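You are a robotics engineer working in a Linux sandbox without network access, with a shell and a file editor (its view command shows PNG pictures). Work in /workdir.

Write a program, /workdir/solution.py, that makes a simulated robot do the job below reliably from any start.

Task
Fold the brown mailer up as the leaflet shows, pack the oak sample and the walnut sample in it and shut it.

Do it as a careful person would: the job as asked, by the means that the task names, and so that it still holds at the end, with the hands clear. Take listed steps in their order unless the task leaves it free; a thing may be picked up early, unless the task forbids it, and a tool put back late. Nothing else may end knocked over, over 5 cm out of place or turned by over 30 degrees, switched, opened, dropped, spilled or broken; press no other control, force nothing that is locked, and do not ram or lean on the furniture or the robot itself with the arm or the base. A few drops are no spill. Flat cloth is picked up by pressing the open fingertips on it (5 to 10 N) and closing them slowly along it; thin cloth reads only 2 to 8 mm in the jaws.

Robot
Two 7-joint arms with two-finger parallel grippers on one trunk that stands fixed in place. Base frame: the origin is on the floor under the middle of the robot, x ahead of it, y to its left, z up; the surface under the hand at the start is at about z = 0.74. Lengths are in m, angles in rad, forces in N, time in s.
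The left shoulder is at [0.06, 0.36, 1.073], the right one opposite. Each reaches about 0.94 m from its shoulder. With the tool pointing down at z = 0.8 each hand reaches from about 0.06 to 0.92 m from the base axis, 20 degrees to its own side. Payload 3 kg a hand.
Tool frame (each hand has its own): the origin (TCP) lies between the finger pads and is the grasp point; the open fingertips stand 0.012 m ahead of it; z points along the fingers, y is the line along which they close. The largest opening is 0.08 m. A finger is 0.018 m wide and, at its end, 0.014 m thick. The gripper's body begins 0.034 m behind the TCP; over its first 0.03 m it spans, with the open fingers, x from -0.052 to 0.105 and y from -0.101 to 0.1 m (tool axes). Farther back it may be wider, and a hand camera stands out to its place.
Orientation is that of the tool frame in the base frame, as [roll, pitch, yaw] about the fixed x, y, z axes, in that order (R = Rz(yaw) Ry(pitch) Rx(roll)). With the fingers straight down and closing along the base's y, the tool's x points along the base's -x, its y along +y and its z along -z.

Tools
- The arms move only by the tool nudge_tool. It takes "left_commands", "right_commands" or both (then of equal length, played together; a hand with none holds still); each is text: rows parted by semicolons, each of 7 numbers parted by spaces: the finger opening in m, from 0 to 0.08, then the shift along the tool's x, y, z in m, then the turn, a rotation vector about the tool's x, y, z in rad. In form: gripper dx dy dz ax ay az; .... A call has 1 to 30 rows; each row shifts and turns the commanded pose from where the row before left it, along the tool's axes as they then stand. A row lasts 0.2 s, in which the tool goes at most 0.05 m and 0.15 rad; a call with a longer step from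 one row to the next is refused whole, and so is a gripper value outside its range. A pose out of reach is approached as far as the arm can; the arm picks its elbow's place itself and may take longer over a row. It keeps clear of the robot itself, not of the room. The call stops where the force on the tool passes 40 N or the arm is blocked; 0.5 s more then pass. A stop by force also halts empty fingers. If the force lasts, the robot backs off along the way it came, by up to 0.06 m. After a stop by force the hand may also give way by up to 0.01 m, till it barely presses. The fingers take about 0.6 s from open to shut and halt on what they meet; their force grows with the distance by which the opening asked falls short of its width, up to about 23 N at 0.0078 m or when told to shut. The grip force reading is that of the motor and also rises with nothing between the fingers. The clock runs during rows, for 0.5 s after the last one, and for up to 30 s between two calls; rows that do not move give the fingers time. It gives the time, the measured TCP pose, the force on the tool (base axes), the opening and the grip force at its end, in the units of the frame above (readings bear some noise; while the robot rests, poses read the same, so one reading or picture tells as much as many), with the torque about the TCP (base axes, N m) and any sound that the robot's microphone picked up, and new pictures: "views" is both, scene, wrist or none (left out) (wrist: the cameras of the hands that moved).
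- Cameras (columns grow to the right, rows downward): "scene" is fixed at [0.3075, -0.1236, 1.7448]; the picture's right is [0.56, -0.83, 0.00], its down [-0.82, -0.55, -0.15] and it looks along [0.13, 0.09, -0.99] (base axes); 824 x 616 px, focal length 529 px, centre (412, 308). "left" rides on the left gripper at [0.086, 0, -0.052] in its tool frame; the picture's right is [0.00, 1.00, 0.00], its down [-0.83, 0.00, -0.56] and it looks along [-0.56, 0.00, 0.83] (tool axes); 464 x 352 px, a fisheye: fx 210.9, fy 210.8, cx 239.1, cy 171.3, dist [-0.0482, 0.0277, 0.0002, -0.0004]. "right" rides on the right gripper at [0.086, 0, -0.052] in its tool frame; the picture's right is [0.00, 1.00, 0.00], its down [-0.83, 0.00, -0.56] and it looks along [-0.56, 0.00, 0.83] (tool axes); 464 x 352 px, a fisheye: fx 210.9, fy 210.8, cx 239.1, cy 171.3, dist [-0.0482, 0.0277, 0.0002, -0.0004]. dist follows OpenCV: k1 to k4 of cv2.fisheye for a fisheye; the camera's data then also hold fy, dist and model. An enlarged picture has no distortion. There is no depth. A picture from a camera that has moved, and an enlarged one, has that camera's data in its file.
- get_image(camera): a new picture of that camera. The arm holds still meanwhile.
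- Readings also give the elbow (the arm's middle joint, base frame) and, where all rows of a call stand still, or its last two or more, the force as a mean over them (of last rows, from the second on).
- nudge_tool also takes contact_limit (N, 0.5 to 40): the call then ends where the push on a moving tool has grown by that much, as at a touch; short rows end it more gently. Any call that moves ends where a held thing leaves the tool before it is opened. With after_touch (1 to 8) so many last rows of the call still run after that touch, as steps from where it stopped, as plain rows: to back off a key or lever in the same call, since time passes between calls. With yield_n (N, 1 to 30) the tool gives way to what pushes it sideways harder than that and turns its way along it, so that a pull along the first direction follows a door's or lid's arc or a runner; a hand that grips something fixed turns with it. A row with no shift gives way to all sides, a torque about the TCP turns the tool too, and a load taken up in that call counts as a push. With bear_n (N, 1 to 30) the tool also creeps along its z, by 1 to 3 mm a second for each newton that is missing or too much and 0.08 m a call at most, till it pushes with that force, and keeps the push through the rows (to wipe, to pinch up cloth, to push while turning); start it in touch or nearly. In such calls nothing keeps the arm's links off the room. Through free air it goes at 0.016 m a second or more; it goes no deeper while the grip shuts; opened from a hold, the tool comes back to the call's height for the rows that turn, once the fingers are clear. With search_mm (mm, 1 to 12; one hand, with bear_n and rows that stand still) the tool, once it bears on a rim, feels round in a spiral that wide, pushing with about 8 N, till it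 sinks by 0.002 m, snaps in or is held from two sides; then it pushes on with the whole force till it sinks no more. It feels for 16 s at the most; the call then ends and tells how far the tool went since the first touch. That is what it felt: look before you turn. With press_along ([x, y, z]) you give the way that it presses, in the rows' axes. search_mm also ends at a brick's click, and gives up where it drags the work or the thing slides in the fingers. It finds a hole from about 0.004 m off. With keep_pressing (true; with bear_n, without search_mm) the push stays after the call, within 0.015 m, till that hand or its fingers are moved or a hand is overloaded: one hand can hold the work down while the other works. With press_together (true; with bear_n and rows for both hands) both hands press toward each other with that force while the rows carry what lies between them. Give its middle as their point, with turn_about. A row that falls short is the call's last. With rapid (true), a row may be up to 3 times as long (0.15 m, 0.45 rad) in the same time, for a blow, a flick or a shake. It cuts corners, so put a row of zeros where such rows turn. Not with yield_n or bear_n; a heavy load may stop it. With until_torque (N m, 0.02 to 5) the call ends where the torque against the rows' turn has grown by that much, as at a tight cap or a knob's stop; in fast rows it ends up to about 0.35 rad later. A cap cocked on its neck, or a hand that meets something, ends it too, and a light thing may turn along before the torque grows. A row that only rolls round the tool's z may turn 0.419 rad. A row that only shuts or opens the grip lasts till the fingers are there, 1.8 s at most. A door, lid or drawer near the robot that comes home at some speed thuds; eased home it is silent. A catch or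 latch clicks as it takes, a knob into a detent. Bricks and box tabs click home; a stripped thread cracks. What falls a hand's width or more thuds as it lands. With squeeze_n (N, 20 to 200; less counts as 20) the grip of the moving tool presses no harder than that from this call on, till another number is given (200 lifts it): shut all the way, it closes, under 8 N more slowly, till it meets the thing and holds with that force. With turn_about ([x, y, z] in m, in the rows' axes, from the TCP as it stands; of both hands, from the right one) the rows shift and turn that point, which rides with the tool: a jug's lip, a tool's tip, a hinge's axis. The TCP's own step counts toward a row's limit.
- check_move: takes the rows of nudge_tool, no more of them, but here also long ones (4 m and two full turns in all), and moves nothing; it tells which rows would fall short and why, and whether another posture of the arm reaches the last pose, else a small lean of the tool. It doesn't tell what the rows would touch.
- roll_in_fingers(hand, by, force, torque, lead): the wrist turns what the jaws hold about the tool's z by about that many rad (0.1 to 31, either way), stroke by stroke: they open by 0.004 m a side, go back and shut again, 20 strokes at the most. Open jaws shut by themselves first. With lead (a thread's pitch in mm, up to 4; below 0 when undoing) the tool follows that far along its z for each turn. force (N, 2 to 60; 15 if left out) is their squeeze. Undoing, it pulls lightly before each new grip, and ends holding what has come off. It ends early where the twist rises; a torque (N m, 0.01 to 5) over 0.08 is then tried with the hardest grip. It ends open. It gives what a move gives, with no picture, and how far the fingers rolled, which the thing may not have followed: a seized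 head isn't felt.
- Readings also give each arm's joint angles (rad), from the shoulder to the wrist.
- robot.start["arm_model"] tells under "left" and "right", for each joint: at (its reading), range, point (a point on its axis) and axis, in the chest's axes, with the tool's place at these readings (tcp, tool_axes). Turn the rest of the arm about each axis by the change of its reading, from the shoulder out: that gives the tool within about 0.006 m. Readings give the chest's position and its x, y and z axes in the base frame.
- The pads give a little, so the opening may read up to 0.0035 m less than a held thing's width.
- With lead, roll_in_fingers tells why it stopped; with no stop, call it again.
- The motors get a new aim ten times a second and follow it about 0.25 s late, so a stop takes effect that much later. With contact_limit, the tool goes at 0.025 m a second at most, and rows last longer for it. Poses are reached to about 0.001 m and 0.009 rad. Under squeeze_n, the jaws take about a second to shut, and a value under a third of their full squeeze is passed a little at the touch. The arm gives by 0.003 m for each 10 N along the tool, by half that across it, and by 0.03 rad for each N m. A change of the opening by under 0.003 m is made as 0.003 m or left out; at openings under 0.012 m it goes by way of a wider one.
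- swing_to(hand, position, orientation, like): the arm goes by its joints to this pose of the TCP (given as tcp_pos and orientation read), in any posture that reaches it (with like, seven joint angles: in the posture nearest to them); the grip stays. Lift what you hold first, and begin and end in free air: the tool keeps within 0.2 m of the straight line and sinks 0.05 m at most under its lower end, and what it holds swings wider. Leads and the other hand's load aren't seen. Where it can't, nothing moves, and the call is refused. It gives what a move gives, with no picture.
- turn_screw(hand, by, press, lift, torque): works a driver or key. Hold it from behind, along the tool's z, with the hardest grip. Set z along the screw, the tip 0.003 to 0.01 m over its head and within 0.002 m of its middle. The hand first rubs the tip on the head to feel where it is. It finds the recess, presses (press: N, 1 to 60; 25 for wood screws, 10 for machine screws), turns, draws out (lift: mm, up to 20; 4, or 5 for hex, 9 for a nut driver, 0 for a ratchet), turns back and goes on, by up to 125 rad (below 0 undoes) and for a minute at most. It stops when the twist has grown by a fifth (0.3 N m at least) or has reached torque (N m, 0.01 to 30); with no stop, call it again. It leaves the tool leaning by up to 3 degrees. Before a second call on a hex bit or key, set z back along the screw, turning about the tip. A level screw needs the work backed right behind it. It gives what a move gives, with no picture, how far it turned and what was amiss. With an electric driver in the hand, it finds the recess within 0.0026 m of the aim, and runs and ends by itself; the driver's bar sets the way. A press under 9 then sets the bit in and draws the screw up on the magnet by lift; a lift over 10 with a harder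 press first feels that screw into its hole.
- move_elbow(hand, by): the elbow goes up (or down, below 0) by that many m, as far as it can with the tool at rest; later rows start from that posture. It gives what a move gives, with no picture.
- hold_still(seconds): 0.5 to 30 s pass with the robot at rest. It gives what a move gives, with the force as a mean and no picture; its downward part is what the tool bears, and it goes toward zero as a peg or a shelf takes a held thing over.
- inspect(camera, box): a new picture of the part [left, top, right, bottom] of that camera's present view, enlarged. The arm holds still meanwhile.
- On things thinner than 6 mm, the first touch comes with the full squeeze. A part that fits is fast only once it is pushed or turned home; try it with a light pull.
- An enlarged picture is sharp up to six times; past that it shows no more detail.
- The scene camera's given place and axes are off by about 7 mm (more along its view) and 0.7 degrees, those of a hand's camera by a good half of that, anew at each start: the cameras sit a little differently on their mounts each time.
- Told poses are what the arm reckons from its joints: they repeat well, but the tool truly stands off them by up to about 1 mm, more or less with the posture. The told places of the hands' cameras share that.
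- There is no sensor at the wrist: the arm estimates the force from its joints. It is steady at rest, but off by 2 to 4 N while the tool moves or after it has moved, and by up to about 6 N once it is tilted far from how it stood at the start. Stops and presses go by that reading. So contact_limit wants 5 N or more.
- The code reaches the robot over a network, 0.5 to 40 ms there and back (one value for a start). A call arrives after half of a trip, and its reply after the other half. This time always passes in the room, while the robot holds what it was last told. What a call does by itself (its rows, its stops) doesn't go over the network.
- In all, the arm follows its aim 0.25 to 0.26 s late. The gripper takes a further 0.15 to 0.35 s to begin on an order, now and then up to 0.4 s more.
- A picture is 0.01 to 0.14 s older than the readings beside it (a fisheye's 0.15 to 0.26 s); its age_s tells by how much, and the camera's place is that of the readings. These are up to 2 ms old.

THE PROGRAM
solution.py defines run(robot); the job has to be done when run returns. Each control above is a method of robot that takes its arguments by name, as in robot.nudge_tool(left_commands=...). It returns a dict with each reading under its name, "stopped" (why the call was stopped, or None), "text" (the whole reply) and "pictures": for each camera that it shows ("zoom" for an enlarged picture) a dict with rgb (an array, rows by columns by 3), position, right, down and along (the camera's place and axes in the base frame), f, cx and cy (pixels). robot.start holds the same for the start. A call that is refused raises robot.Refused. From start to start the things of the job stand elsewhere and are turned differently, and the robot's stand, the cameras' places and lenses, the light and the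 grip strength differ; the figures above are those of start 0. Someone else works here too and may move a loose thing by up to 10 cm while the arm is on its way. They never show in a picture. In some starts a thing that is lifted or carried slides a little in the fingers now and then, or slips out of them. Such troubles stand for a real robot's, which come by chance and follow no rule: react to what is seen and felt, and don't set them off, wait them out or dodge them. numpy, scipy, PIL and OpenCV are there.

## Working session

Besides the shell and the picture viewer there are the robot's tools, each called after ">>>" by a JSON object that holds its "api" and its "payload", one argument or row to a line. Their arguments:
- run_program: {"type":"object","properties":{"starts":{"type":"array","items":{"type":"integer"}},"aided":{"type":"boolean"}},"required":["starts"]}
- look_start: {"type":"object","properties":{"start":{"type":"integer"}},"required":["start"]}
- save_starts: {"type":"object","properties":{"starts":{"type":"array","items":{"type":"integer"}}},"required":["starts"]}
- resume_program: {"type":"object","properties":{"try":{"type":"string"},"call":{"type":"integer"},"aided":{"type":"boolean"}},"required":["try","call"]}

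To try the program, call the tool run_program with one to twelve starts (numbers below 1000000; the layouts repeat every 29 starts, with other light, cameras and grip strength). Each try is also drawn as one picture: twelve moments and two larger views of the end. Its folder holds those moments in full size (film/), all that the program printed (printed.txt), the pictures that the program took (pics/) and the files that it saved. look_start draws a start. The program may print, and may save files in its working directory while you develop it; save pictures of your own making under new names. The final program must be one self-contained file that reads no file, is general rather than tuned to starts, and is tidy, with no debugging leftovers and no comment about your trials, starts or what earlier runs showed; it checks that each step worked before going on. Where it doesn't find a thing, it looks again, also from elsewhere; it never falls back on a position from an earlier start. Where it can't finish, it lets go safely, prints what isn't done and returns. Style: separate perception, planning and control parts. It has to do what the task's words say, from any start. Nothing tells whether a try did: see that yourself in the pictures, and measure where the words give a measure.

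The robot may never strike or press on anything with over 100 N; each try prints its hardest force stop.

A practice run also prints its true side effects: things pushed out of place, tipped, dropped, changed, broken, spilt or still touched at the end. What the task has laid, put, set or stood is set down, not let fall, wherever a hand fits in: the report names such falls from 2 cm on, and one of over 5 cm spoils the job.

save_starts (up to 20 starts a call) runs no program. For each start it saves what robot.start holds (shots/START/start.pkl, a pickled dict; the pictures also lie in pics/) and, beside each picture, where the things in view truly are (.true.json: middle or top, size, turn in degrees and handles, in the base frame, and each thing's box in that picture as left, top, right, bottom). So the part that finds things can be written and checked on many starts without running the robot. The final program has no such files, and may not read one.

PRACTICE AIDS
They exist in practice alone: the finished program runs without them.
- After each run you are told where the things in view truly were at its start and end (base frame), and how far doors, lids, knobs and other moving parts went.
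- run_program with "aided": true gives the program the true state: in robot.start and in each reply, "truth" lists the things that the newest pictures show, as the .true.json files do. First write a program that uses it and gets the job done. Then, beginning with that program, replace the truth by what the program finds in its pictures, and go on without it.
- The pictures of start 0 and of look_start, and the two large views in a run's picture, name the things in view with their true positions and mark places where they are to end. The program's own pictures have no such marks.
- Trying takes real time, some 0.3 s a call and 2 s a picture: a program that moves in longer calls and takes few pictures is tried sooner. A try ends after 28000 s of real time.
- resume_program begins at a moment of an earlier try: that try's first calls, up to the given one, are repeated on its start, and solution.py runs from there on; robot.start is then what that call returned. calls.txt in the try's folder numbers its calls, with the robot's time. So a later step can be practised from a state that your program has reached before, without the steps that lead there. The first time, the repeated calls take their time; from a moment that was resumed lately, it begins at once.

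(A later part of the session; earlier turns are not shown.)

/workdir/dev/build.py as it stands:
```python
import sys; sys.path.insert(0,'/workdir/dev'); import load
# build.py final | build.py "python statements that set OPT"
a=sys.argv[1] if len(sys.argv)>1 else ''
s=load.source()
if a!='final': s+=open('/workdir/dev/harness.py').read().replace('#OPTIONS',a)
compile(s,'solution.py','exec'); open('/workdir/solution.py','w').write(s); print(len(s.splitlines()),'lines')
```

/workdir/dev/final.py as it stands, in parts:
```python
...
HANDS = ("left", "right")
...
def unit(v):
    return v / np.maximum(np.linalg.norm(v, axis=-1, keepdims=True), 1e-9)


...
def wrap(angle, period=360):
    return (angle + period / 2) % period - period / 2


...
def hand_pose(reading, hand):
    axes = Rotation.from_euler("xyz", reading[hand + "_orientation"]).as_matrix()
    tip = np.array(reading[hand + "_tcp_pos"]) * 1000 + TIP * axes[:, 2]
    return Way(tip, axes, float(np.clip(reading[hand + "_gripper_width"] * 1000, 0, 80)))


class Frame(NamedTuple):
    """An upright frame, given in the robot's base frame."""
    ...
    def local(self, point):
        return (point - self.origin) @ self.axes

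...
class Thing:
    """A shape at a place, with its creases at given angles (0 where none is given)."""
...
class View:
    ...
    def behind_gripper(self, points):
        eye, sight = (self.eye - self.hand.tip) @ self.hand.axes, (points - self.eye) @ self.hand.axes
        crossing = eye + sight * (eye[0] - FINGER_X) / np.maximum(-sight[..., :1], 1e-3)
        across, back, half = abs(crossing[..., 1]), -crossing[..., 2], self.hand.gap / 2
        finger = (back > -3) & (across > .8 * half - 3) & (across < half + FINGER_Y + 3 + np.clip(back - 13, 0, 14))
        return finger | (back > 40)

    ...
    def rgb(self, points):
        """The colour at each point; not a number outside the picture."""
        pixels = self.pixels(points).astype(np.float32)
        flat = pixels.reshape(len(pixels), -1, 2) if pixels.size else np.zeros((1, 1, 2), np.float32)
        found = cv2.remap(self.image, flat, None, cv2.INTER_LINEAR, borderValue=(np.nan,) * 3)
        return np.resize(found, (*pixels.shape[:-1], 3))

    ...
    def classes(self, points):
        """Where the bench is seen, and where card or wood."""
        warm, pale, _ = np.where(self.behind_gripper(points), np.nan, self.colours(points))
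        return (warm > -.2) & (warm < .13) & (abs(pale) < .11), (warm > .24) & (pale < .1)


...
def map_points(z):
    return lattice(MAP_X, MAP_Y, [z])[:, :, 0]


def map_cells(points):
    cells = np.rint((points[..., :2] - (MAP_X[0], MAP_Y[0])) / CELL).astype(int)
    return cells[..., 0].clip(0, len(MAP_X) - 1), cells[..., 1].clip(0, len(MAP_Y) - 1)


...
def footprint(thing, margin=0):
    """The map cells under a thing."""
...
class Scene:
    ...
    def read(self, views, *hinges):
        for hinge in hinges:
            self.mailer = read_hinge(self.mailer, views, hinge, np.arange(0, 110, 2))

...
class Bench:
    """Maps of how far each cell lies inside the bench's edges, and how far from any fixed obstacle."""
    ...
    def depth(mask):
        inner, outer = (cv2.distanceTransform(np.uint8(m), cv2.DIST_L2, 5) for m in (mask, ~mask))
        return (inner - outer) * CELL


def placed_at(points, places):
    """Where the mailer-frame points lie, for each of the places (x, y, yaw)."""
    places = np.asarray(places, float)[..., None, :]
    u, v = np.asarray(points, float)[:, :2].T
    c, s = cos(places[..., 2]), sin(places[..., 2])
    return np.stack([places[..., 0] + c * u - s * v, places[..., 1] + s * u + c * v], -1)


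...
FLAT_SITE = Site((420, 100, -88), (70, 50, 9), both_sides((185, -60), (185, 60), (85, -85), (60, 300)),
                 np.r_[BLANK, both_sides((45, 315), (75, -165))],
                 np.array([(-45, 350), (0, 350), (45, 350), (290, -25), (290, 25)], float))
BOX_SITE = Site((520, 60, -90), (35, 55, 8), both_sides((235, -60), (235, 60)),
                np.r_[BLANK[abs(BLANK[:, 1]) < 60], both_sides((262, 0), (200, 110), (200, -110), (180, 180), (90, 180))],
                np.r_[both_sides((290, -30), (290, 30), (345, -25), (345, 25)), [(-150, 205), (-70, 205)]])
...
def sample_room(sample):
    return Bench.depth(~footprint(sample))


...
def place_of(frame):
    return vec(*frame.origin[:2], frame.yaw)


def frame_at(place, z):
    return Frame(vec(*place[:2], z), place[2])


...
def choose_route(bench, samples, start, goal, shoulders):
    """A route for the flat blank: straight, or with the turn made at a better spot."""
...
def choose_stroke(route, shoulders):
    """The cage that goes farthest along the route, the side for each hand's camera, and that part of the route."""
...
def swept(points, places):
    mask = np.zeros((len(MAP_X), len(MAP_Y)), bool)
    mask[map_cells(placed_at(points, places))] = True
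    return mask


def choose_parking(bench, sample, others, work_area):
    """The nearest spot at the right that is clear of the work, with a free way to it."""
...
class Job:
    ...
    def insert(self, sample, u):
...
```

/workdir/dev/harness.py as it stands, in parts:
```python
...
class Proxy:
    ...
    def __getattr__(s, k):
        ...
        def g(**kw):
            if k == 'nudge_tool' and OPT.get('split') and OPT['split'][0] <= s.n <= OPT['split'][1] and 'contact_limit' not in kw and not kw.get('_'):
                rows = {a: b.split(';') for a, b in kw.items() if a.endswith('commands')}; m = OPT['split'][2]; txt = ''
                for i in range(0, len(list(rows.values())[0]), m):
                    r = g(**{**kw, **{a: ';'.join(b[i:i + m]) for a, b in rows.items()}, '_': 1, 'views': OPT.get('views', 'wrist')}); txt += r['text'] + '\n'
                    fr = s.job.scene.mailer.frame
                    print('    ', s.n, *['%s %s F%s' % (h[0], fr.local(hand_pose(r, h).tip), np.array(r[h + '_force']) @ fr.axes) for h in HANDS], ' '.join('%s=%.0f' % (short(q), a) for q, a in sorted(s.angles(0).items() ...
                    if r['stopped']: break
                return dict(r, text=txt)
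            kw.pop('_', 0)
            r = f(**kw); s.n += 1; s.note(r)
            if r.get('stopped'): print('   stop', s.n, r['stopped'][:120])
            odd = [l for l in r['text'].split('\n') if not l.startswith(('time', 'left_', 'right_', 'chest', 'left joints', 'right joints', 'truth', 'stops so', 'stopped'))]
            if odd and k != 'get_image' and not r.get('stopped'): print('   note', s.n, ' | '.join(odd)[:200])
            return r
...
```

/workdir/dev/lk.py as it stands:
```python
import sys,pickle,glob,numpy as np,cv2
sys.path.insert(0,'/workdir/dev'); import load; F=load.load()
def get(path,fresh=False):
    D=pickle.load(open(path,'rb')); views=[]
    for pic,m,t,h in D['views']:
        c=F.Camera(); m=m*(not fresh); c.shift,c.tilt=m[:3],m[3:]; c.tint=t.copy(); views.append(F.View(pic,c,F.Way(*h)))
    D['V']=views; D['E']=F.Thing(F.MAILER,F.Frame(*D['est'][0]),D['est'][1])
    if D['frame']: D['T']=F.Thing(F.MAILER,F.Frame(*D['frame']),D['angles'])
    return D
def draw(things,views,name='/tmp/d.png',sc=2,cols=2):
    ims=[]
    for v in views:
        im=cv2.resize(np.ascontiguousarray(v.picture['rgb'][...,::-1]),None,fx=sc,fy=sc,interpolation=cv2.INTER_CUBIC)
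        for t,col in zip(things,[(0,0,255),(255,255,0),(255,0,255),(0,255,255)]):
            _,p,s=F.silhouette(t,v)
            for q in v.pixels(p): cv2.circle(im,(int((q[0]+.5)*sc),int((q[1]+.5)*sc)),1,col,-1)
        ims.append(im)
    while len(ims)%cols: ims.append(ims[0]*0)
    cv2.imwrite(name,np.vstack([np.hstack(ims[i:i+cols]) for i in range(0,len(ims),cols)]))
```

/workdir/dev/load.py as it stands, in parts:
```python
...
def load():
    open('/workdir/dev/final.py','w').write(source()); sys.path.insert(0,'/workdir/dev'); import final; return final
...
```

```bash
cd /workdir; for s in 12 19; do echo == $s; grep -v "^   sample" runs/092_start$s/printed.txt | cut -c1-170 | head -62 | grep -v "^   follow.*True"; done; grep -h "follow" runs/092_start1[29]/printed.txt | awk '{print $5}' | sort | head -8 | tr '\n' ' '
```

```text
== 12
   (fit sup 0.18)
   stop 10 stopped in row 15 (left hand): the force on the tool changed by as much as was asked; the commanded pose now lies on the
find the blank n14 t18 real28 True at [500.4 184.  122.3] err [-1.   4.8 -0.1] 0.2 | 
calibrate the cameras n29 t33 real50 True at [503.9 187.4 122.2] err [-0.   0.  -0.1] 0.0 | 
   mounts [-7.6  2.4  8.  -6.5  0.6  0.2] [-5.1  1.1  1.2 -5.9  1.5 -3.3] z 740.2003619705307
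choose where to work n45 t53 real71 True at [503.5 187.1 122.2] err [-0.   0.5 -0.1] 0.1 | 
   places [350. 110. -76.] [500.  80. -88.] [array([ 373.9, -137.6,  100. ]), array([ 609.9, -194.4,   18.5])]
make room on the bench n67 t83 real114 True at [503.4 187.2 122.2] err [ 0.1  0.6 -0.1] 0.0 | 
   note 79 left hand out of reach, approached as far as the arm can: row 3 (row 3: the arm would meet the robot's body; short by 0.024 m and 0.0 rad)
Could not lay the blank in place: a pose was out of reach
   note 100 left hand out of reach, approached as far as the arm can: row 2 (row 2: joint 4 at its end (1 is at the shoulder); short by 0.012 m and 0.0 rad)
Could not lay the blank in place: a pose was out of reach
   note 102 left hand out of reach, approached as far as the arm can: row 3 (row 3: the arm would meet the robot's body; short by 0.009 m and 0.0 rad)
While getting clear: a pose was out of reach
lay the blank in place n126 t197 real297 True at [358.2 111.9 285.8] err [ 0.2  0.3 -0.1] 0.1 | 
   read 148 front wall 82 true 82.9 
fold the front wall n148 t243 real368 True at [359.5 111.4 286.7] err [ 0.2 -0.4 -0.1] 0.2 | fw=83
   read 165 tuck flap 12 true 16.3 
raise the tuck flap's edge n165 t270 real402 True at [362.6 111.6 286.9] err [-0.3  0.8 -0.1] 0.0 | fw=83 tf=16
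   read 191 back wall 86 true 85.5 (old)
fold the back wall n191 t335 real550 True at [361.  111.5 287. ] err [-0.5  0.1 -0.1] 0.1 | bw=86 fw=82 lbe=-4 lid=14 rbe=-4 tf=2
   read 224 right back ear 82 true 83.5 
   read 224 right front ear 84 true 85.1 
fold the right ears n224 t408 real719 True at [499.2  78.8 272.2] err [ 0.3  0.2 -0.1] 0.0 | bw=74 fw=82 lbe=-4 lid=12 rbe=84 rfe=85 tf=2
   read 244 left back ear 82 true 83.0 
   read 244 left front ear 84 true 84.5 
fold the left ears n244 t458 real834 True at [499.   79.1 272.1] err [-0.4  0.2 -0.1] 0.1 | bw=78 fw=82 lbe=83 lfe=84 lid=12 rbe=84 rfe=85 tf=2
   read 265 right outer wall 76 true 73.2 
   note 278 heard: click, click
roll the right wall in n288 t537 real1133 True at [499.9  77.2 273.9] err [ 0.6 -0.5 -0.1] -0.1 | bw=88 fw=89 lbe=83 lfe=84 lid=9 rbe=90 rfe=90 riw=98 row=90 rwt=81
   read 305 left outer wall 76 true 74.6 
   note 317 heard: click, click
roll the left wall in n327 t606 real1387 True at [505.1  82.9 269.9] err [-0.9  0.1 -0.1] -0.1 | bw=88 fw=89 lbe=90 lfe=90 liw=98 low=90 lwt=81 lid=9 rbe=90 rfe=90 riw=98
== 19
   (fit sup 0.00)
   stop 10 stopped in row 15 (left hand): the force on the tool changed by as much as was asked; the commanded pose now lies on the
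find the blank n14 t18 real27 True at [454.6  92.8 333.7] err [ 5.7 -5.3 -0.1] -0.0 | 
calibrate the cameras n29 t35 real49 True at [451.5 100.1 333.7] err [-0.2 -0.2 -0.1] 0.0 | 
   mounts [-6.3  3.4  4.7 -2.3 11.2 -4.7] [ 2.2  2.4 -3.8  1.8  8.5 -9.2] z 740.2004343702218
choose where to work n45 t55 real75 True at [451.2 100.4 333.8] err [-0.7 -0.1 -0.1] -0.0 | 
   places [410. 110. -88.] [530.  60. -88.] [array([400. , -83.4, 172.5]), array([ 363.9, -204. ,  136.1])]
make room on the bench n67 t82 real111 True at [451.5 100.3 333.8] err [-0.5 -0.  -0.1] -0.0 | 
   stop 75 stopped in row 19 (left hand): the force on the tool passed its limit at 40 N (the readings are from after the stop); th
Could not lay the blank in place: stopped in row 19 (left hand): the force on the tool passed its limit at 40 N (the readings are from after the stop); the commanded pose
   (fit sup 0.14)
lay the blank in place n100 t141 real178 True at [411.3 109.1 273.8] err [ 0.1 -0.4 -0.1] 0.1 | 
   read 121 front wall 82 true 82.3 
fold the front wall n121 t186 real277 True at [414.4 108.8 275. ] err [ 0.  -0.4 -0.1] 0.2 | fw=82
   read 138 tuck flap 14 true 17.3 
raise the tuck flap's edge n138 t214 real324 True at [416.  106.3 276. ] err [ 0.   0.6 -0.1] -0.0 | fw=82 tf=17
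   read 163 back wall 84 true 84.6 (old)
fold the back wall n163 t279 real420 True at [414.1 106.3 276.3] err [-0.5 -0.  -0.1] 0.2 | bw=85 fw=82 lbe=-4 lid=9 rbe=-4 tf=2
   read 196 right back ear 80 true 82.0 
   read 196 right front ear 80 true 83.2 
fold the right ears n196 t352 real576 True at [529.2  59.  272.1] err [-0.1 -0.1 -0.1] 0.1 | bw=78 fw=82 lbe=-4 lid=8 rbe=82 rfe=83 tf=2
   read 216 left back ear 84 true 83.0 
   read 216 left front ear 86 true 84.5 
fold the left ears n216 t401 real695 True at [530.8  59.2 271.6] err [-0.1  0.1 -0.1] -0.0 | bw=76 fw=83 lbe=83 lfe=84 lid=8 rbe=82 rfe=83 tf=2
   read 237 right outer wall 78 true 76.3 
   note 250 heard: click, click
roll the right wall in n260 t480 real987 True at [529.6  59.2 271.5] err [ 0.9 -1.5 -0.1] -0.3 | bw=88 fw=89 lbe=83 lfe=84 lid=7 rbe=90 rfe=90 riw=99 row=90 rwt=81 tf=2
   read 277 left outer wall 74 true 73.3 
   note 290 heard: click, click
roll the left wall in n300 t550 real1217 True at [531.3  61.3 271.6] err [-0.6 -0.4 -0.1] 0.1 | bw=88 fw=89 lbe=90 lfe=90 liw=98 low=90 lwt=81 lid=5 rbe=90 rfe=90 riw=99 
pack the first sample n334 t593 real1281 True at [530.5  60.3 271.6] err [ 0.2 -1.2 -0.1] 0.2 | bw=89 fw=89 lbe=90 lfe=90 liw=98 low=90 lwt=81 lid=5 rbe=90 rfe=90 riw=99 
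0.64 0.67 0.69 0.73 0.77 0.80 0.83 0.83 
```

View /workdir/runs/092_start19/film.png

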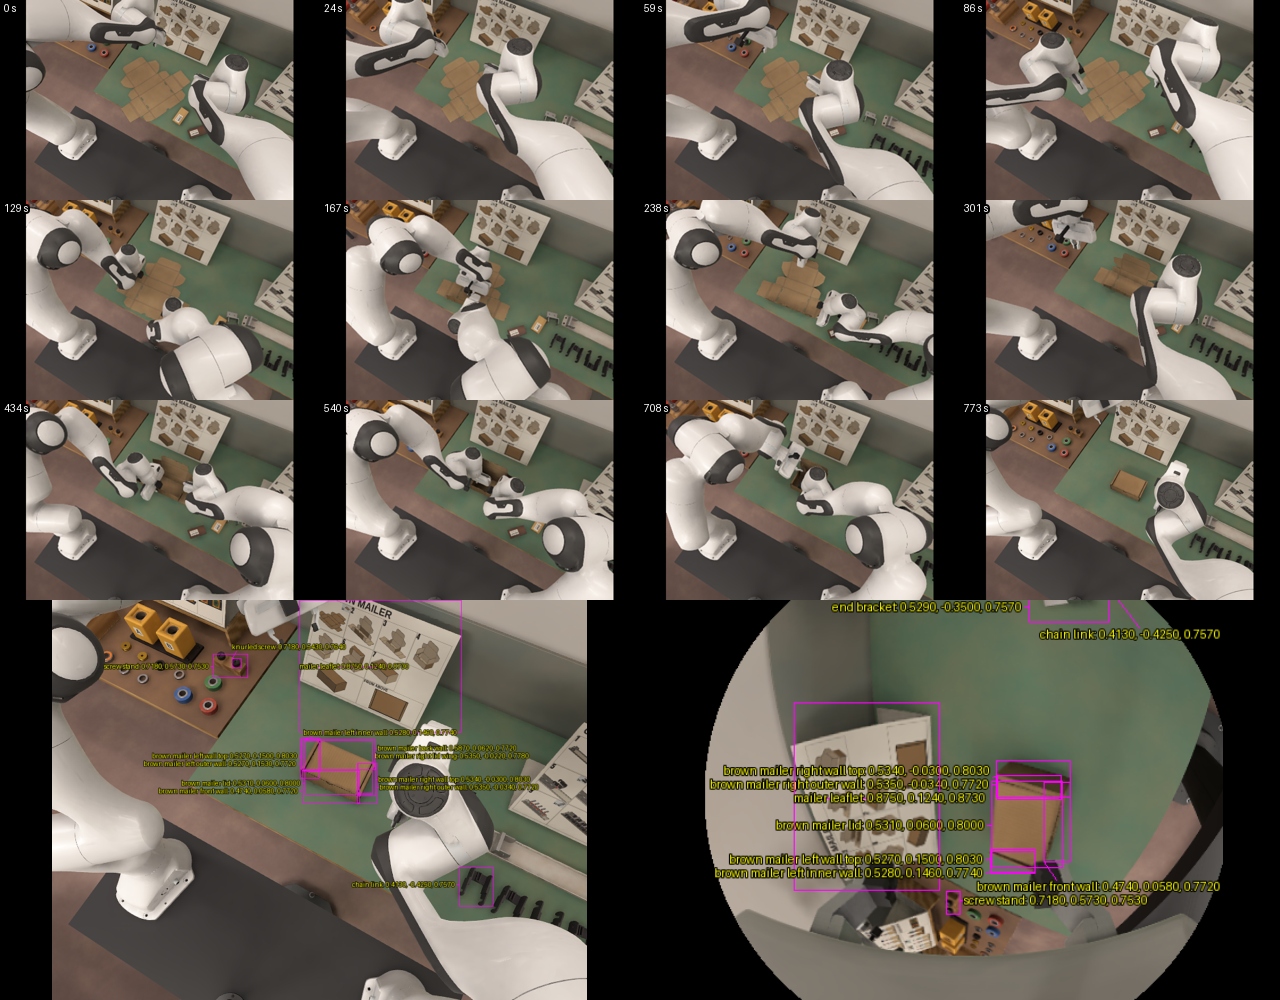

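```bash
cd /workdir; cat > dev/maps.py <<'E'
import sys; sys.path.insert(0,'/workdir/dev')
from lk import *
def bench_of(path):
    st=pickle.load(open(path,'rb')); b=F.Bench.__new__(F.Bench); b.__dict__.update(st['bench']); return st,b
def picture(b,things,extra=(),pts=()):
    im=np.zeros(b.room.shape+(3,),np.uint8); im[b.inside>0]=(60,120,60); im[b.room<0]+=np.uint8((0,0,120))
    for t,c in zip(things,[(200,200,200),(0,200,255),(0,200,255),(255,120,0),(255,0,255)]):
        m=F.footprint(t); e=m&~(cv2.erode(np.uint8(m),np.ones((3,3),np.uint8))>0); im[e]=c
    for p in pts: im[F.map_cells(np.asarray(p))]=(255,255,0)
    return cv2.resize(im[::-1,::-1],None,fx=2,fy=2,interpolation=cv2.INTER_NEAREST)
if __name__=='__main__':
    ims=[]
    for run in sys.argv[1:]:
        st,b=bench_of(f'runs/{run}/state_045.pkl'); J=st['job']
        th=[F.Thing(F.MAILER,F.Frame(*st['frame']))]+[F.Thing(F.SAMPLE,F.Frame(*f)) for f in st['samples']]+[F.Thing(F.MAILER,F.frame_at(J['flat_place'],740))]
        ims.append(picture(b,th,pts=[F.placed_at(np.r_[F.BOX_SITE.wide,F.BOX_OUTLINE],J['box_place'])]))
    while len(ims)%2: ims.append(ims[0]*0)
    cv2.imwrite('/tmp/m.png',np.vstack([np.hstack(ims[i:i+2]) for i in range(0,len(ims),2)]))
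E
python3 dev/maps.py 092_start3 092_start12 092_start19 092_start25; cat > /tmp/q.py <<'E'
import sys; sys.path.insert(0,'/workdir/dev')
from lk import *
np.set_printoptions(precision=1,suppress=True)
last=None
for f in sorted(glob.glob('runs/092_start19/look_*.pkl')):
    D=pickle.load(open(f,'rb')); q=D['truth'].get('end bracket'); 
    cur=(np.round(q['centre'][:2],3).tolist(),q['yaw'],[(k[:3],np.rint(np.array(a['centre'][:2])*1e3).tolist()) for k,a in D['truth'].items() if 'sample' in k])
    if cur!=last: print(f[-7:-4],D['step'],cur,q['n'],q.get('size'))
    last=cur
D=get('runs/092_start25/look_111.pkl'); draw([D['E']],D['V'],sc=1.4)
E
python3 /tmp/q.py
```

```text
006 find the blank ([0.525, -0.338], 5.0, [('oak', [400.0, -85.0]), ('wal', [363.0, -205.0])]) 6 [0.076, 0.058, 0.034]
067 make room on the bench ([0.529, -0.35], 15.0, [('oak', [459.0, -296.0]), ('wal', [363.0, -205.0])]) 63 [0.076, 0.058, 0.034]
323 pack the first sample ([0.529, -0.35], 15.0, [('oak', [459.0, -296.0]), ('wal', [510.0, -153.0])]) 323 [0.076, 0.058, 0.034]
334 pack the first sample ([0.529, -0.35], 15.0, [('oak', [459.0, -296.0]), ('wal', [536.0, 91.0])]) 325 [0.076, 0.058, 0.034]
356 pack the second sample ([0.529, -0.35], 15.0, [('oak', [509.0, -155.0]), ('wal', [536.0, 91.0])]) 356 [0.076, 0.058, 0.034]
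367 pack the second sample ([0.529, -0.35], 15.0, [('oak', [537.0, 29.0]), ('wal', [536.0, 91.0])]) 358 [0.076, 0.058, 0.034]
387 fold the right wing ([0.529, -0.35], 15.0, [('oak', [539.0, 29.0]), ('wal', [538.0, 91.0])]) 358 [0.076, 0.058, 0.034]
407 fold the left wing ([0.529, -0.35], 15.0, [('oak', [539.0, 29.0]), ('wal', [539.0, 91.0])]) 358 [0.076, 0.058, 0.034]
429 shut the lid ([0.529, -0.35], 15.0, [('oak', [535.0, 27.0]), ('wal', [534.0, 90.0])]) 358 [0.076, 0.058, 0.034]
```

View /tmp/m.png

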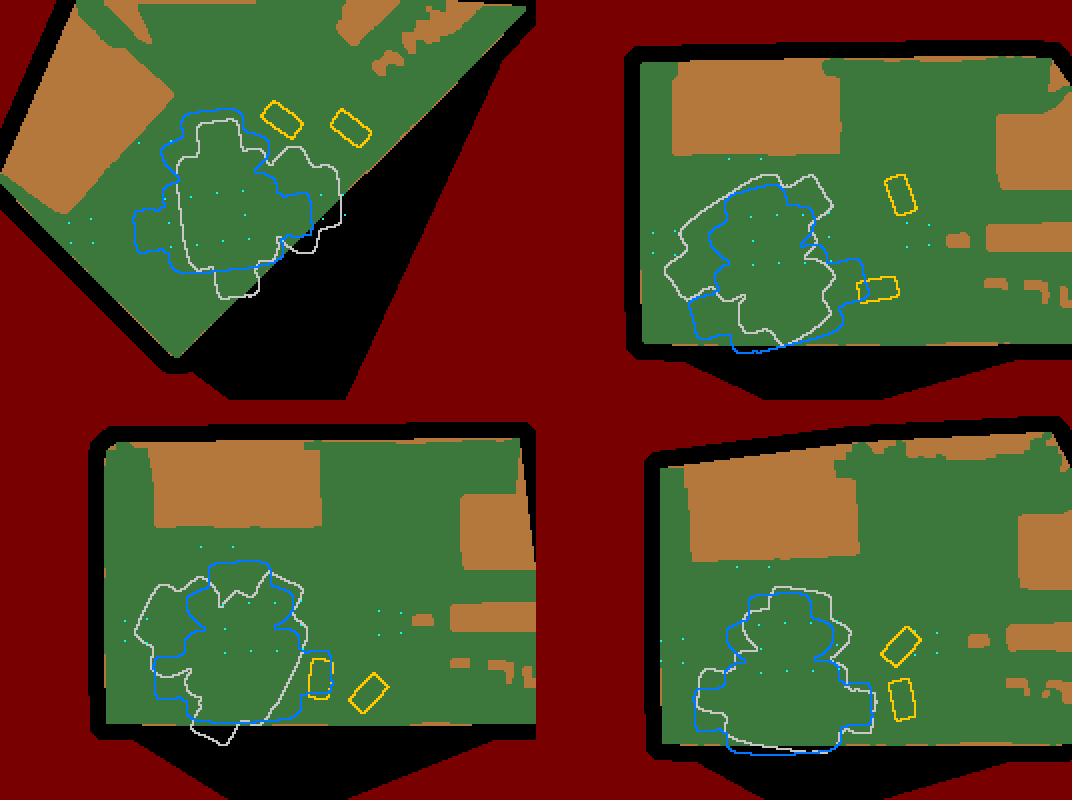

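View /tmp/d.png

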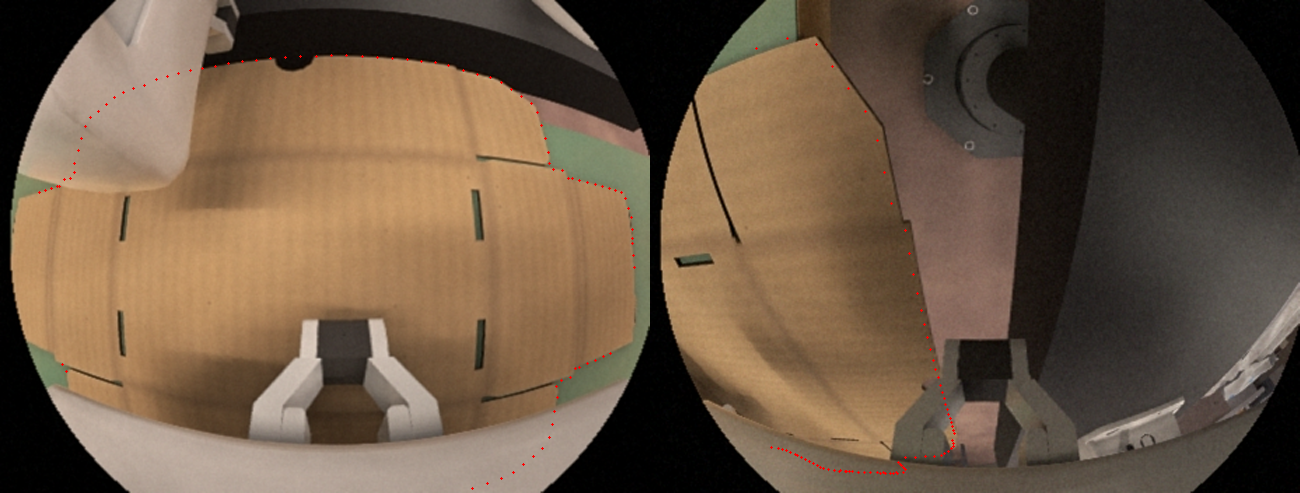

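```bash
cd /workdir; cat > /tmp/q.py <<'E'
import sys; sys.path.insert(0,'/workdir/dev')
from maps import *
np.set_printoptions(precision=1,suppress=True,linewidth=200)
sh=np.array([[60,360],[60,-360]])
for run in ('092_start19','092_start12','092_start3'):
    st,b=bench_of(f'runs/{run}/state_045.pkl'); J=st['job']; sm=[F.Thing(F.SAMPLE,F.Frame(*f)) for f in st['samples']]; p=F.place_of(F.Frame(*st['frame']))
    route=F.choose_route(b,sm,p,J['flat_place'],sh)
    area=F.swept(F.BLANK,route)|F.swept(F.FLAT_SITE.low,[J['flat_place']])|F.swept(F.BOX_SITE.low,np.linspace(J['flat_place'],J['box_place'],8))
    print(run,p,route[::len(route)//5])
    for s in sm:
        sp=F.choose_parking(b,s,[o for o in sm if o is not s],area); c=F.map_cells(sp)
        print('  ',F.place_of(s.frame),F.sample_room(s)[area].min(),sp,'work',F.Bench.depth(~area)[c],'room',b.room[c],'inside',b.inside[c])
    for k in range(4):
        r=F.choose_route(b,[],p,J['flat_place'],sh)
        c,cam,r=F.choose_stroke(r,sh); print('   cage',c.ravel(),cam,F.placed_at(c,r[0]).ravel(),'->',F.placed_at(c,r[-1]).ravel(),r[-1],len(r))
        p=r[-1]
        if np.linalg.norm((p-J['flat_place'])[:2])<15 and abs(F.wrap((p-J['flat_place'])[2]))<4: break
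E
python3 /tmp/q.py; sed -n '68,104p' runs/092_start12/calls.txt | tr '\n' ';'; echo;  sed -n '68,78p' runs/092_start19/calls.txt | tr '\n' ';'; ls runs/092_start12/look_* | head -16 | xargs -n1 basename | tr '\n' ' '
```

```text
092_start19 [451.2 100.4 333.8] [[451.2 100.4 333.8]
 [454.   77.3 328.7]
 [443.6  85.8 313.2]
 [435.8  96.7 297.8]
 [431.1 109.3 282.3]
 [416.7 112.8 272. ]]
   [400.  -83.4 172.5] -30.0 [ 460.  -295.   740.2] work 113.86048 room 78.93799 inside 180.0
   [ 363.9 -204.   136.1] 41.968998 [ 360.  -210.   740.2] work 83.999985 room 124.92248 inside 80.0
   cage [-141.6   57.6  141.6  -57.6] [-180.   -0.] [349.6 214.6 552.9 -13.8] -> [462.6 253.5 357.4 -33.5] [410. 110. 272.] 32
092_start12 [503.5 187.1 122.2] [[503.5 187.1 122.2]
 [481.9 195.  154.1]
 [450.3 199.1 191.2]
 [422.7 183.3 228.3]
 [410.2 154.  265.4]
 [363.7 116.2 284. ]]
   [ 373.9 -137.6  100. ] -30.0 [ 355.  -205.   740.2] work 83.999985 room 130.82948 inside 125.0
   [ 609.9 -194.4   18.5] 43.937996 [ 615.  -200.   740.2] work 84.96899 room 153.99997 inside 340.0
   cage [ 141.6  -57.6 -141.6   57.6] [-0. 90.] [476.7 337.6 530.3  36.6] -> [327.7 268.9 600.5 130.8] [464.1 199.8 175.3] 23
   cage [-141.6  -57.6   82.4  220. ] [-90.   0.] [610.  245.6 363.9 -12.6] -> [326.6 267.7 642.9 102.7] [411.  140.2 281.3] 42
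   cage [-141.6   57.6  141.6  -57.6] [-180.   -0.] [439.6 290.3 382.4 -10. ] -> [371.6 261.3 328.4 -41.3] [350. 110. 284.] 11
092_start3 [574.5 147.7 187.3] [[574.5 147.7 187.3]
 [602.6 136.9 200.3]
 [583.8 124.5 226.4]
 [572.3 105.  252.5]
 [567.5  91.6 276. ]
 [540.  160.  276. ]]
   [ 775.8 -160.    51.9] 17.9845 [ 795.  -180.   740.1] work 85.93799 room 104.999985 inside 108.98448
   [798.5  11.4  54.4] -31.968998 [ 825.  -260.   740.1] work 167.78297 room 66.98449 inside 73.98449
   cage [-141.6  -57.6  141.6   57.6] [-90.   0.] [707.7 222.8 441.4  72.7] -> [467.9 294.8 612.1  25.2] [540. 160. 276.] 51
68 88.4 s swing_to;69 89.9 s swing_to;70 91.6 s nudge_tool;71 92.6 s hold_still;72 92.6 s get_image;73 92.7 s get_image;74 94.0 s nudge_tool;75 100.5 s nudge_tool;76 104.2 s nudge_tool;77 105.1 s nudge_tool;78 106.1 s nudge_tool;79 110.4 s nudge_tool;80 111.7 s nudge_tool;81 113.0 s nudge_tool;82 114.4 s nudge_tool;83 116.7 s swing_to;84 122.5 s swing_to;85 123.5 s hold_still;86 123.6 s get_image;87 123.6 s get_image;88 127.7 s swing_to;89 129.3 s swing_to;90 131.1 s nudge_tool;91 132.1 s hold_still;92 132.1 s get_image;93 132.1 s get_image;94 133.4 s nudge_tool;95 139.9 s nudge_tool;96 146.5 s nudge_tool;97 151.6 s nudge_tool;98 152.6 s nudge_tool;99 153.5 s nudge_tool;100 157.4 s nudge_tool;101 158.7 s nudge_tool;102 159.8 s nudge_tool;103 161.2 s nudge_tool;104 162.5 s nudge_tool;
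68 85.8 s swing_to;69 90.7 s swing_to;70 92.6 s nudge_tool;71 93.6 s hold_still;72 93.7 s get_image;73 93.7 s get_image;74 95.0 s nudge_tool;75 99.2 s nudge_tool;76 100.6 s nudge_tool;77 101.9 s nudge_tool;78 103.8 s nudge_tool;look_006.pkl look_014.pkl look_021.pkl look_025.pkl look_029.pkl look_035.pkl look_040.pkl look_045.pkl look_049.pkl look_052.pkl look_055.pkl look_067.pkl look_073.pkl look_087.pkl look_093.pkl look_110.pkl 
```

```bash
cd /workdir; cat > /tmp/q.py <<'E'
import sys; sys.path.insert(0,'/workdir/dev')
from maps import *
rows=[]
for run in ('092_start19','092_start25'):
    V=sum([get(f'runs/{run}/look_{n:03d}.pkl')['V'] for n in (35,40,45)],[])
    P=F.map_points(740.2); B=np.array([v.classes(P)[0] for v in V]); seen=np.array([np.isfinite(v.rgb(P)[...,0])&~v.behind_gripper(P) for v in V])
    steep=np.array([F.unit(v.eye-P)[...,2] for v in V])*seen
    best=np.take_along_axis(B,steep.argmax(0)[None],0)[0]
    w=steep**6
    ims=[B.any(0),best,(B*w).sum(0)>.55*w.sum(0)+1e-9]
    rows.append(np.hstack([cv2.resize(np.uint8(i[::-1,::-1])*200+30,None,fx=1.7,fy=1.7,interpolation=0) for i in ims]))
cv2.imwrite('/tmp/m.png',np.vstack(rows))
E
python3 /tmp/q.py; python3 - <<'E'
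s=open('/workdir/dev/harness.py').read()
s=s.replace("""            if r.get('stopped'): print('   stop', s.n, r['stopped'][:120])
""","""            if r.get('stopped') and 'as much as' not in r['stopped'] and 'left the tool' not in r['stopped'] or 'out of reach' in r['text']:
                fr = s.job.scene.mailer.frame
                print('   stop', s.n, (r['stopped'] or '')[:90], *['%s %s F%s q%s' % (h[0], fr.local(hand_pose(r, h).tip), np.array(r[h + '_force']) @ fr.axes, np.array(r[h + '_joint angles'])) for h in HANDS])
            elif r.get('stopped') and 'left the tool' in r['stopped'] and s.job.way_back: print('   lost', s.n, r['stopped'][:90])
""")
open('/workdir/dev/harness.py','w').write(s)
E
python3 dev/build.py "OPT.update(until='lay the',resume='/workdir/runs/092_start19/state_067.pkl',split=(74,84,3)); ATTEMPTS=1"
```

```text
1966 lines
```

View /tmp/m.png

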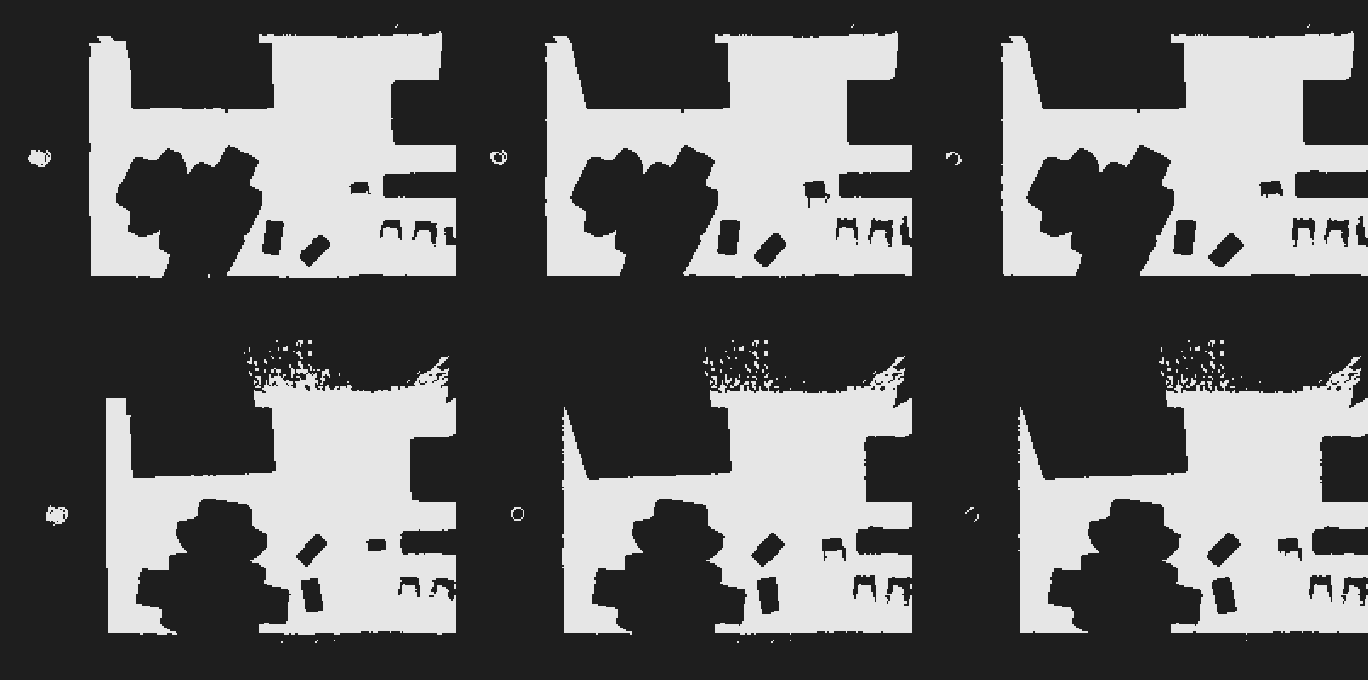

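>>> {"api": "resume_program", "payload": {
  "try": "092_start19",
  "call": 67,
  "aided": true
}}

```text
start 19: the program ran to its end; ended at 117 s after 26 calls; force stops 0; side effects: none; picture: runs/093_start19/film.png
truly, at the start (base frame, m): brown mailer middle [0.452, 0.1, 0.741], turned -26.0 degrees; oak sample middle [0.4, -0.085, 0.748], turned 172.0 degrees; brown mailer inside top [0.453, 0.104, 0.743], turned -26.0 degrees; walnut sample middle [0.363, -0.205, 0.748], turned 136.0 degrees; brown mailer right lid wing middle [0.622, 0.209, 0.741], turned to 0.0 degrees (shut 90.0, open 0.0); brown mailer lid middle [0.528, 0.255, 0.741], turned to -0.0 degrees (shut 90.0, open 0.0); brown mailer right front ear middle [0.517, -0.027, 0.741], turned to -0.0 degrees (shut 90.0, open 0.0); brown mailer right back ear middle [0.593, 0.126, 0.741], turned to 0.0 degrees (shut 90.0, open 0.0); brown mailer tuck flap middle [0.564, 0.328, 0.741], turned to -0.0 degrees (shut 90.0, open 0.0); brown mailer back wall middle [0.49, 0.179, 0.741], turned to -0.0 degrees (shut 90.0, open 0.0); end bracket middle [0.525, -0.338, 0.757], turned 5.0 degrees; brown mailer front wall middle [0.413, 0.023, 0.741], turned to 0.0 degrees (shut 90.0, open 0.0); brown mailer left lid wing middle [0.435, 0.302, 0.741], turned to 0.0 degrees (shut 90.0, open 0.0); brown mailer right outer wall middle [0.563, 0.045, 0.741], turned to -0.0 degrees (shut 90.0, open 0.0); brown mailer right wall top middle [0.593, 0.03, 0.741], turned to 0.0 degrees (shut 90.0, open 0.0); brown mailer right inner wall middle [0.623, 0.016, 0.741], turned to 0.0 degrees (shut 90.0, open 0.0)
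truly, at the end (base frame, m): brown mailer middle [0.419, 0.112, 0.742], turned -86.0 degrees; oak sample middle [0.459, -0.296, 0.748], turned 172.0 degrees; brown mailer inside top [0.423, 0.112, 0.743], turned -86.0 degrees; walnut sample middle [0.363, -0.205, 0.748], turned 136.0 degrees; brown mailer left inner wall middle [0.407, 0.303, 0.742], turned to 0.0 degrees (shut 90.0, open 0.0); brown mailer left wall top middle [0.409, 0.269, 0.742], turned to 0.0 degrees (shut 90.0, open 0.0); brown mailer right inner wall middle [0.431, -0.079, 0.742], turned to -0.0 degrees (shut 90.0, open 0.0); brown mailer left outer wall middle [0.411, 0.236, 0.742], turned to 0.0 degrees (shut 90.0, open 0.0); brown mailer left back ear middle [0.497, 0.232, 0.742], turned to 0.3 degrees (shut 90.0, open 0.0); brown mailer right wall top middle [0.429, -0.046, 0.742], turned to 0.0 degrees (shut 90.0, open 0.0); brown mailer right outer wall middle [0.427, -0.012, 0.742], turned to 0.1 degrees (shut 90.0, open 0.0); brown mailer right back ear middle [0.512, 0.002, 0.742], turned to 0.1 degrees (shut 90.0, open 0.0); brown mailer left front ear middle [0.326, 0.221, 0.742], turned to 0.0 degrees (shut 90.0, open 0.0); brown mailer left lid wing middle [0.585, 0.227, 0.742], turned to 0.0 degrees (shut 90.0, open 0.0); brown mailer right front ear middle [0.341, -0.008, 0.742], turned to 0.1 degrees (shut 90.0, open 0.0); brown mailer back wall middle [0.506, 0.117, 0.742], turned to -0.0 degrees (shut 90.0, open 0.0)
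truly, parts that move: brown mailer right lid wing turns from 90 (shut) to 0 (open) degrees: 0 at the start, 0 to 0 on the way, 0 at the end; brown mailer lid turns from 90 (shut) to 0 (open) degrees: -0 at the start, -0 to -0 on the way, 0 at the end; brown mailer right front ear turns from 90 (shut) to 0 (open) degrees: -0 at the start, -0 to 0.8 on the way, 0.1 at the end; brown mailer right back ear turns from 90 (shut) to 0 (open) degrees: 0 at the start, 0 to 0.1 on the way, 0.1 at the end; brown mailer tuck flap turns from 90 (shut) to 0 (open) degrees: -0 at the start, -0 to -0 on the way, -0 at the end; brown mailer back wall turns from 90 (shut) to 0 (open) degrees: -0 at the start, -0 to -0 on the way, -0 at the end; brown mailer front wall turns from 90 (shut) to 0 (open) degrees: 0 at the start, 0 to 0 on the way, -0 at the end; brown mailer left lid wing turns from 90 (shut) to 0 (open) degrees: 0 at the start, 0 to 0 on the way, 0 at the end
   follow 73 True sup 0.86 err [-0.2 -0.2 -0.1] -0.3
     75 l [-150.1   70.5    1.4] F[-1.   2.1  0. ] r [156.4 -77.9   1. ] F[-0.6 -0.1  1.6] 
     76 l [-137.3   55.5    1.1] F[-2.3  1.7 -0.4] r [169.6 -92.    0.7] F[ 0.4 -0.5  0. ] 
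     77 l [-133.1   75.9    1. ] F[-0.6  0.1  0.2] r [ 151.5 -112.2    0.9] F[0.4 0.2 1.4] 
     78 l [-124.6   96.     1.4] F[-1.3 -0.6 -0.2] r [ 130.7 -129.4    1.1] F[ 1.1 -2.2 -1.3] 
     79 l [-115.3  114.6    1.3] F[-0.5  0.6  0.3] r [ 107.8 -143.8    0.7] F[0.9 0.2 1.3] 
     80 l [-103.3  131.1    1. ] F[-0.6  0.6 -0.8] r [  83.8 -154.3    1.2] F[ 0.7 -0.9  1.9] 
     81 l [-88.6 146.8   0.9] F[-0.8  0.3 -0.2] r [  57.9 -162.     1.3] F[ 0.9 -2.2  0.3] 
     82 l [-71.7 159.6   1. ] F[-1.7  1.2  0. ] r [  31.3 -166.1    1.4] F[ 0.9 -1.6 -0.2] 
     83 l [-53.3 170.    1.6] F[-0.6  0.4 -1. ] r [   5.2 -166.9    1.3] F[ 1.6 -2.3  1.4] 
     84 l [-33.6 178.1   1.4] F[-0.5  0.5 -0.2] r [ -22.7 -163.7    1.3] F[ 2.1 -1.6  2.3] 
     85 l [-48.5 162.2   1.5] F[ 0.8  0.9 -0.4] r [ -36.5 -179.5    1.2] F[ 0.6 -0.9  2.1] 
lay the blank in place n93 t117 real145 True at [418.6 111.6 273.6] err [ 0.3 -0.3 -0.1] -0.0 |
```

```bash
cd /workdir; python3 dev/build.py "OPT.update(until='lay the',resume='/workdir/runs/092_start19/state_067.pkl'); ATTEMPTS=1"; cat > /tmp/q.py <<'E'
import sys; sys.path.insert(0,'/workdir/dev')
from maps import *
np.set_printoptions(precision=1,suppress=True,linewidth=200)
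for f in sorted(glob.glob('runs/092_start19/look_0[7-9]*.pkl')):
    D=get(f); print(f[-7:-4],F.place_of(D['T'].frame),[ (k[:3],np.array(q['centre'][:2])*1e3) for k,q in D['truth'].items() if 'sample' in k])
E
python3 /tmp/q.py
```

```text
1966 lines
073 [451.8 100.1 -26.2] [('oak', array([ 459., -296.])), ('wal', array([ 363., -205.]))]
083 [439.   91.7 -53.4] [('oak', array([ 459., -296.])), ('wal', array([ 363., -205.]))]
089 [439.   91.7 -53.4] [('oak', array([ 459., -296.])), ('wal', array([ 363., -205.]))]
```

>>> {"api": "resume_program", "payload": {
  "try": "092_start19",
  "call": 67,
  "aided": true
}}

```text
start 19: the program ran to its end; ended at 112 s after 17 calls; force stops 0; side effects: none; picture: runs/094_start19/film.png
truly, at the start (base frame, m): brown mailer middle [0.452, 0.1, 0.741], turned -26.0 degrees; oak sample middle [0.4, -0.085, 0.748], turned 172.0 degrees; brown mailer inside top [0.453, 0.104, 0.743], turned -26.0 degrees; walnut sample middle [0.363, -0.205, 0.748], turned 136.0 degrees; brown mailer right lid wing middle [0.622, 0.209, 0.741], turned to 0.0 degrees (shut 90.0, open 0.0); brown mailer lid middle [0.528, 0.255, 0.741], turned to -0.0 degrees (shut 90.0, open 0.0); brown mailer right front ear middle [0.517, -0.027, 0.741], turned to -0.0 degrees (shut 90.0, open 0.0); brown mailer right back ear middle [0.593, 0.126, 0.741], turned to 0.0 degrees (shut 90.0, open 0.0); brown mailer tuck flap middle [0.564, 0.328, 0.741], turned to -0.0 degrees (shut 90.0, open 0.0); brown mailer back wall middle [0.49, 0.179, 0.741], turned to -0.0 degrees (shut 90.0, open 0.0); end bracket middle [0.525, -0.338, 0.757], turned 5.0 degrees; brown mailer front wall middle [0.413, 0.023, 0.741], turned to 0.0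 degrees (shut 90.0, open 0.0); brown mailer left lid wing middle [0.435, 0.302, 0.741], turned to 0.0 degrees (shut 90.0, open 0.0); brown mailer right outer wall middle [0.563, 0.045, 0.741], turned to -0.0 degrees (shut 90.0, open 0.0); brown mailer right wall top middle [0.593, 0.03, 0.741], turned to 0.0 degrees (shut 90.0, open 0.0); brown mailer right inner wall middle [0.623, 0.016, 0.741], turned to 0.0 degrees (shut 90.0, open 0.0)
truly, at the end (base frame, m): brown mailer middle [0.418, 0.112, 0.742], turned -87.0 degrees; oak sample middle [0.459, -0.296, 0.748], turned 172.0 degrees; brown mailer inside top [0.422, 0.112, 0.743], turned -87.0 degrees; walnut sample middle [0.363, -0.205, 0.748], turned 136.0 degrees; brown mailer left inner wall middle [0.407, 0.303, 0.742], turned to 0.0 degrees (shut 90.0, open 0.0); brown mailer left wall top middle [0.409, 0.27, 0.742], turned to 0.0 degrees (shut 90.0, open 0.0); brown mailer right inner wall middle [0.429, -0.079, 0.742], turned to 0.0 degrees (shut 90.0, open 0.0); brown mailer left outer wall middle [0.411, 0.236, 0.742], turned to -0.0 degrees (shut 90.0, open 0.0); brown mailer left back ear middle [0.497, 0.232, 0.742], turned to 0.4 degrees (shut 90.0, open 0.0); brown mailer right wall top middle [0.427, -0.046, 0.742], turned to 0.0 degrees (shut 90.0, open 0.0); brown mailer right outer wall middle [0.425, -0.012, 0.742], turned to 0.0 degrees (shut 90.0, open 0.0); brown mailer right back ear middle [0.51, 0.002, 0.742], turned to 0.0 degrees (shut 90.0, open 0.0); brown mailer left lid wing middle [0.585, 0.226, 0.742], turned to 0.0 degrees (shut 90.0, open 0.0); brown mailer left front ear middle [0.326, 0.222, 0.742], turned to 0.0 degrees (shut 90.0, open 0.0); brown mailer right front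 ear middle [0.339, -0.008, 0.742], turned to 0.2 degrees (shut 90.0, open 0.0); brown mailer back wall middle [0.505, 0.117, 0.742], turned to -0.0 degrees (shut 90.0, open 0.0)
truly, parts that move: brown mailer right lid wing turns from 90 (shut) to 0 (open) degrees: 0 at the start, 0 to 0 on the way, 0 at the end; brown mailer lid turns from 90 (shut) to 0 (open) degrees: -0 at the start, -0 to -0 on the way, 0 at the end; brown mailer right front ear turns from 90 (shut) to 0 (open) degrees: -0 at the start, -0 to 0.2 on the way, 0.2 at the end; brown mailer right back ear turns from 90 (shut) to 0 (open) degrees: 0 at the start, 0 to 0 on the way, 0 at the end; brown mailer tuck flap turns from 90 (shut) to 0 (open) degrees: -0 at the start, -0 to -0 on the way, -0 at the end; brown mailer back wall turns from 90 (shut) to 0 (open) degrees: -0 at the start, -0 to -0 on the way, -0 at the end; brown mailer front wall turns from 90 (shut) to 0 (open) degrees: 0 at the start, 0 to 0 on the way, -0 at the end; brown mailer left lid wing turns from 90 (shut) to 0 (open) degrees: 0 at the start, 0 to 0 on the way, 0 at the end
   follow 73 True sup 0.87 err [ 0.2 -0.3 -0.1] -0.3
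lay the blank in place n84 t111 real50 True at [417.7 111.5 273.3] err [ 0.5 -0.7 -0.1] 0.0 |
```

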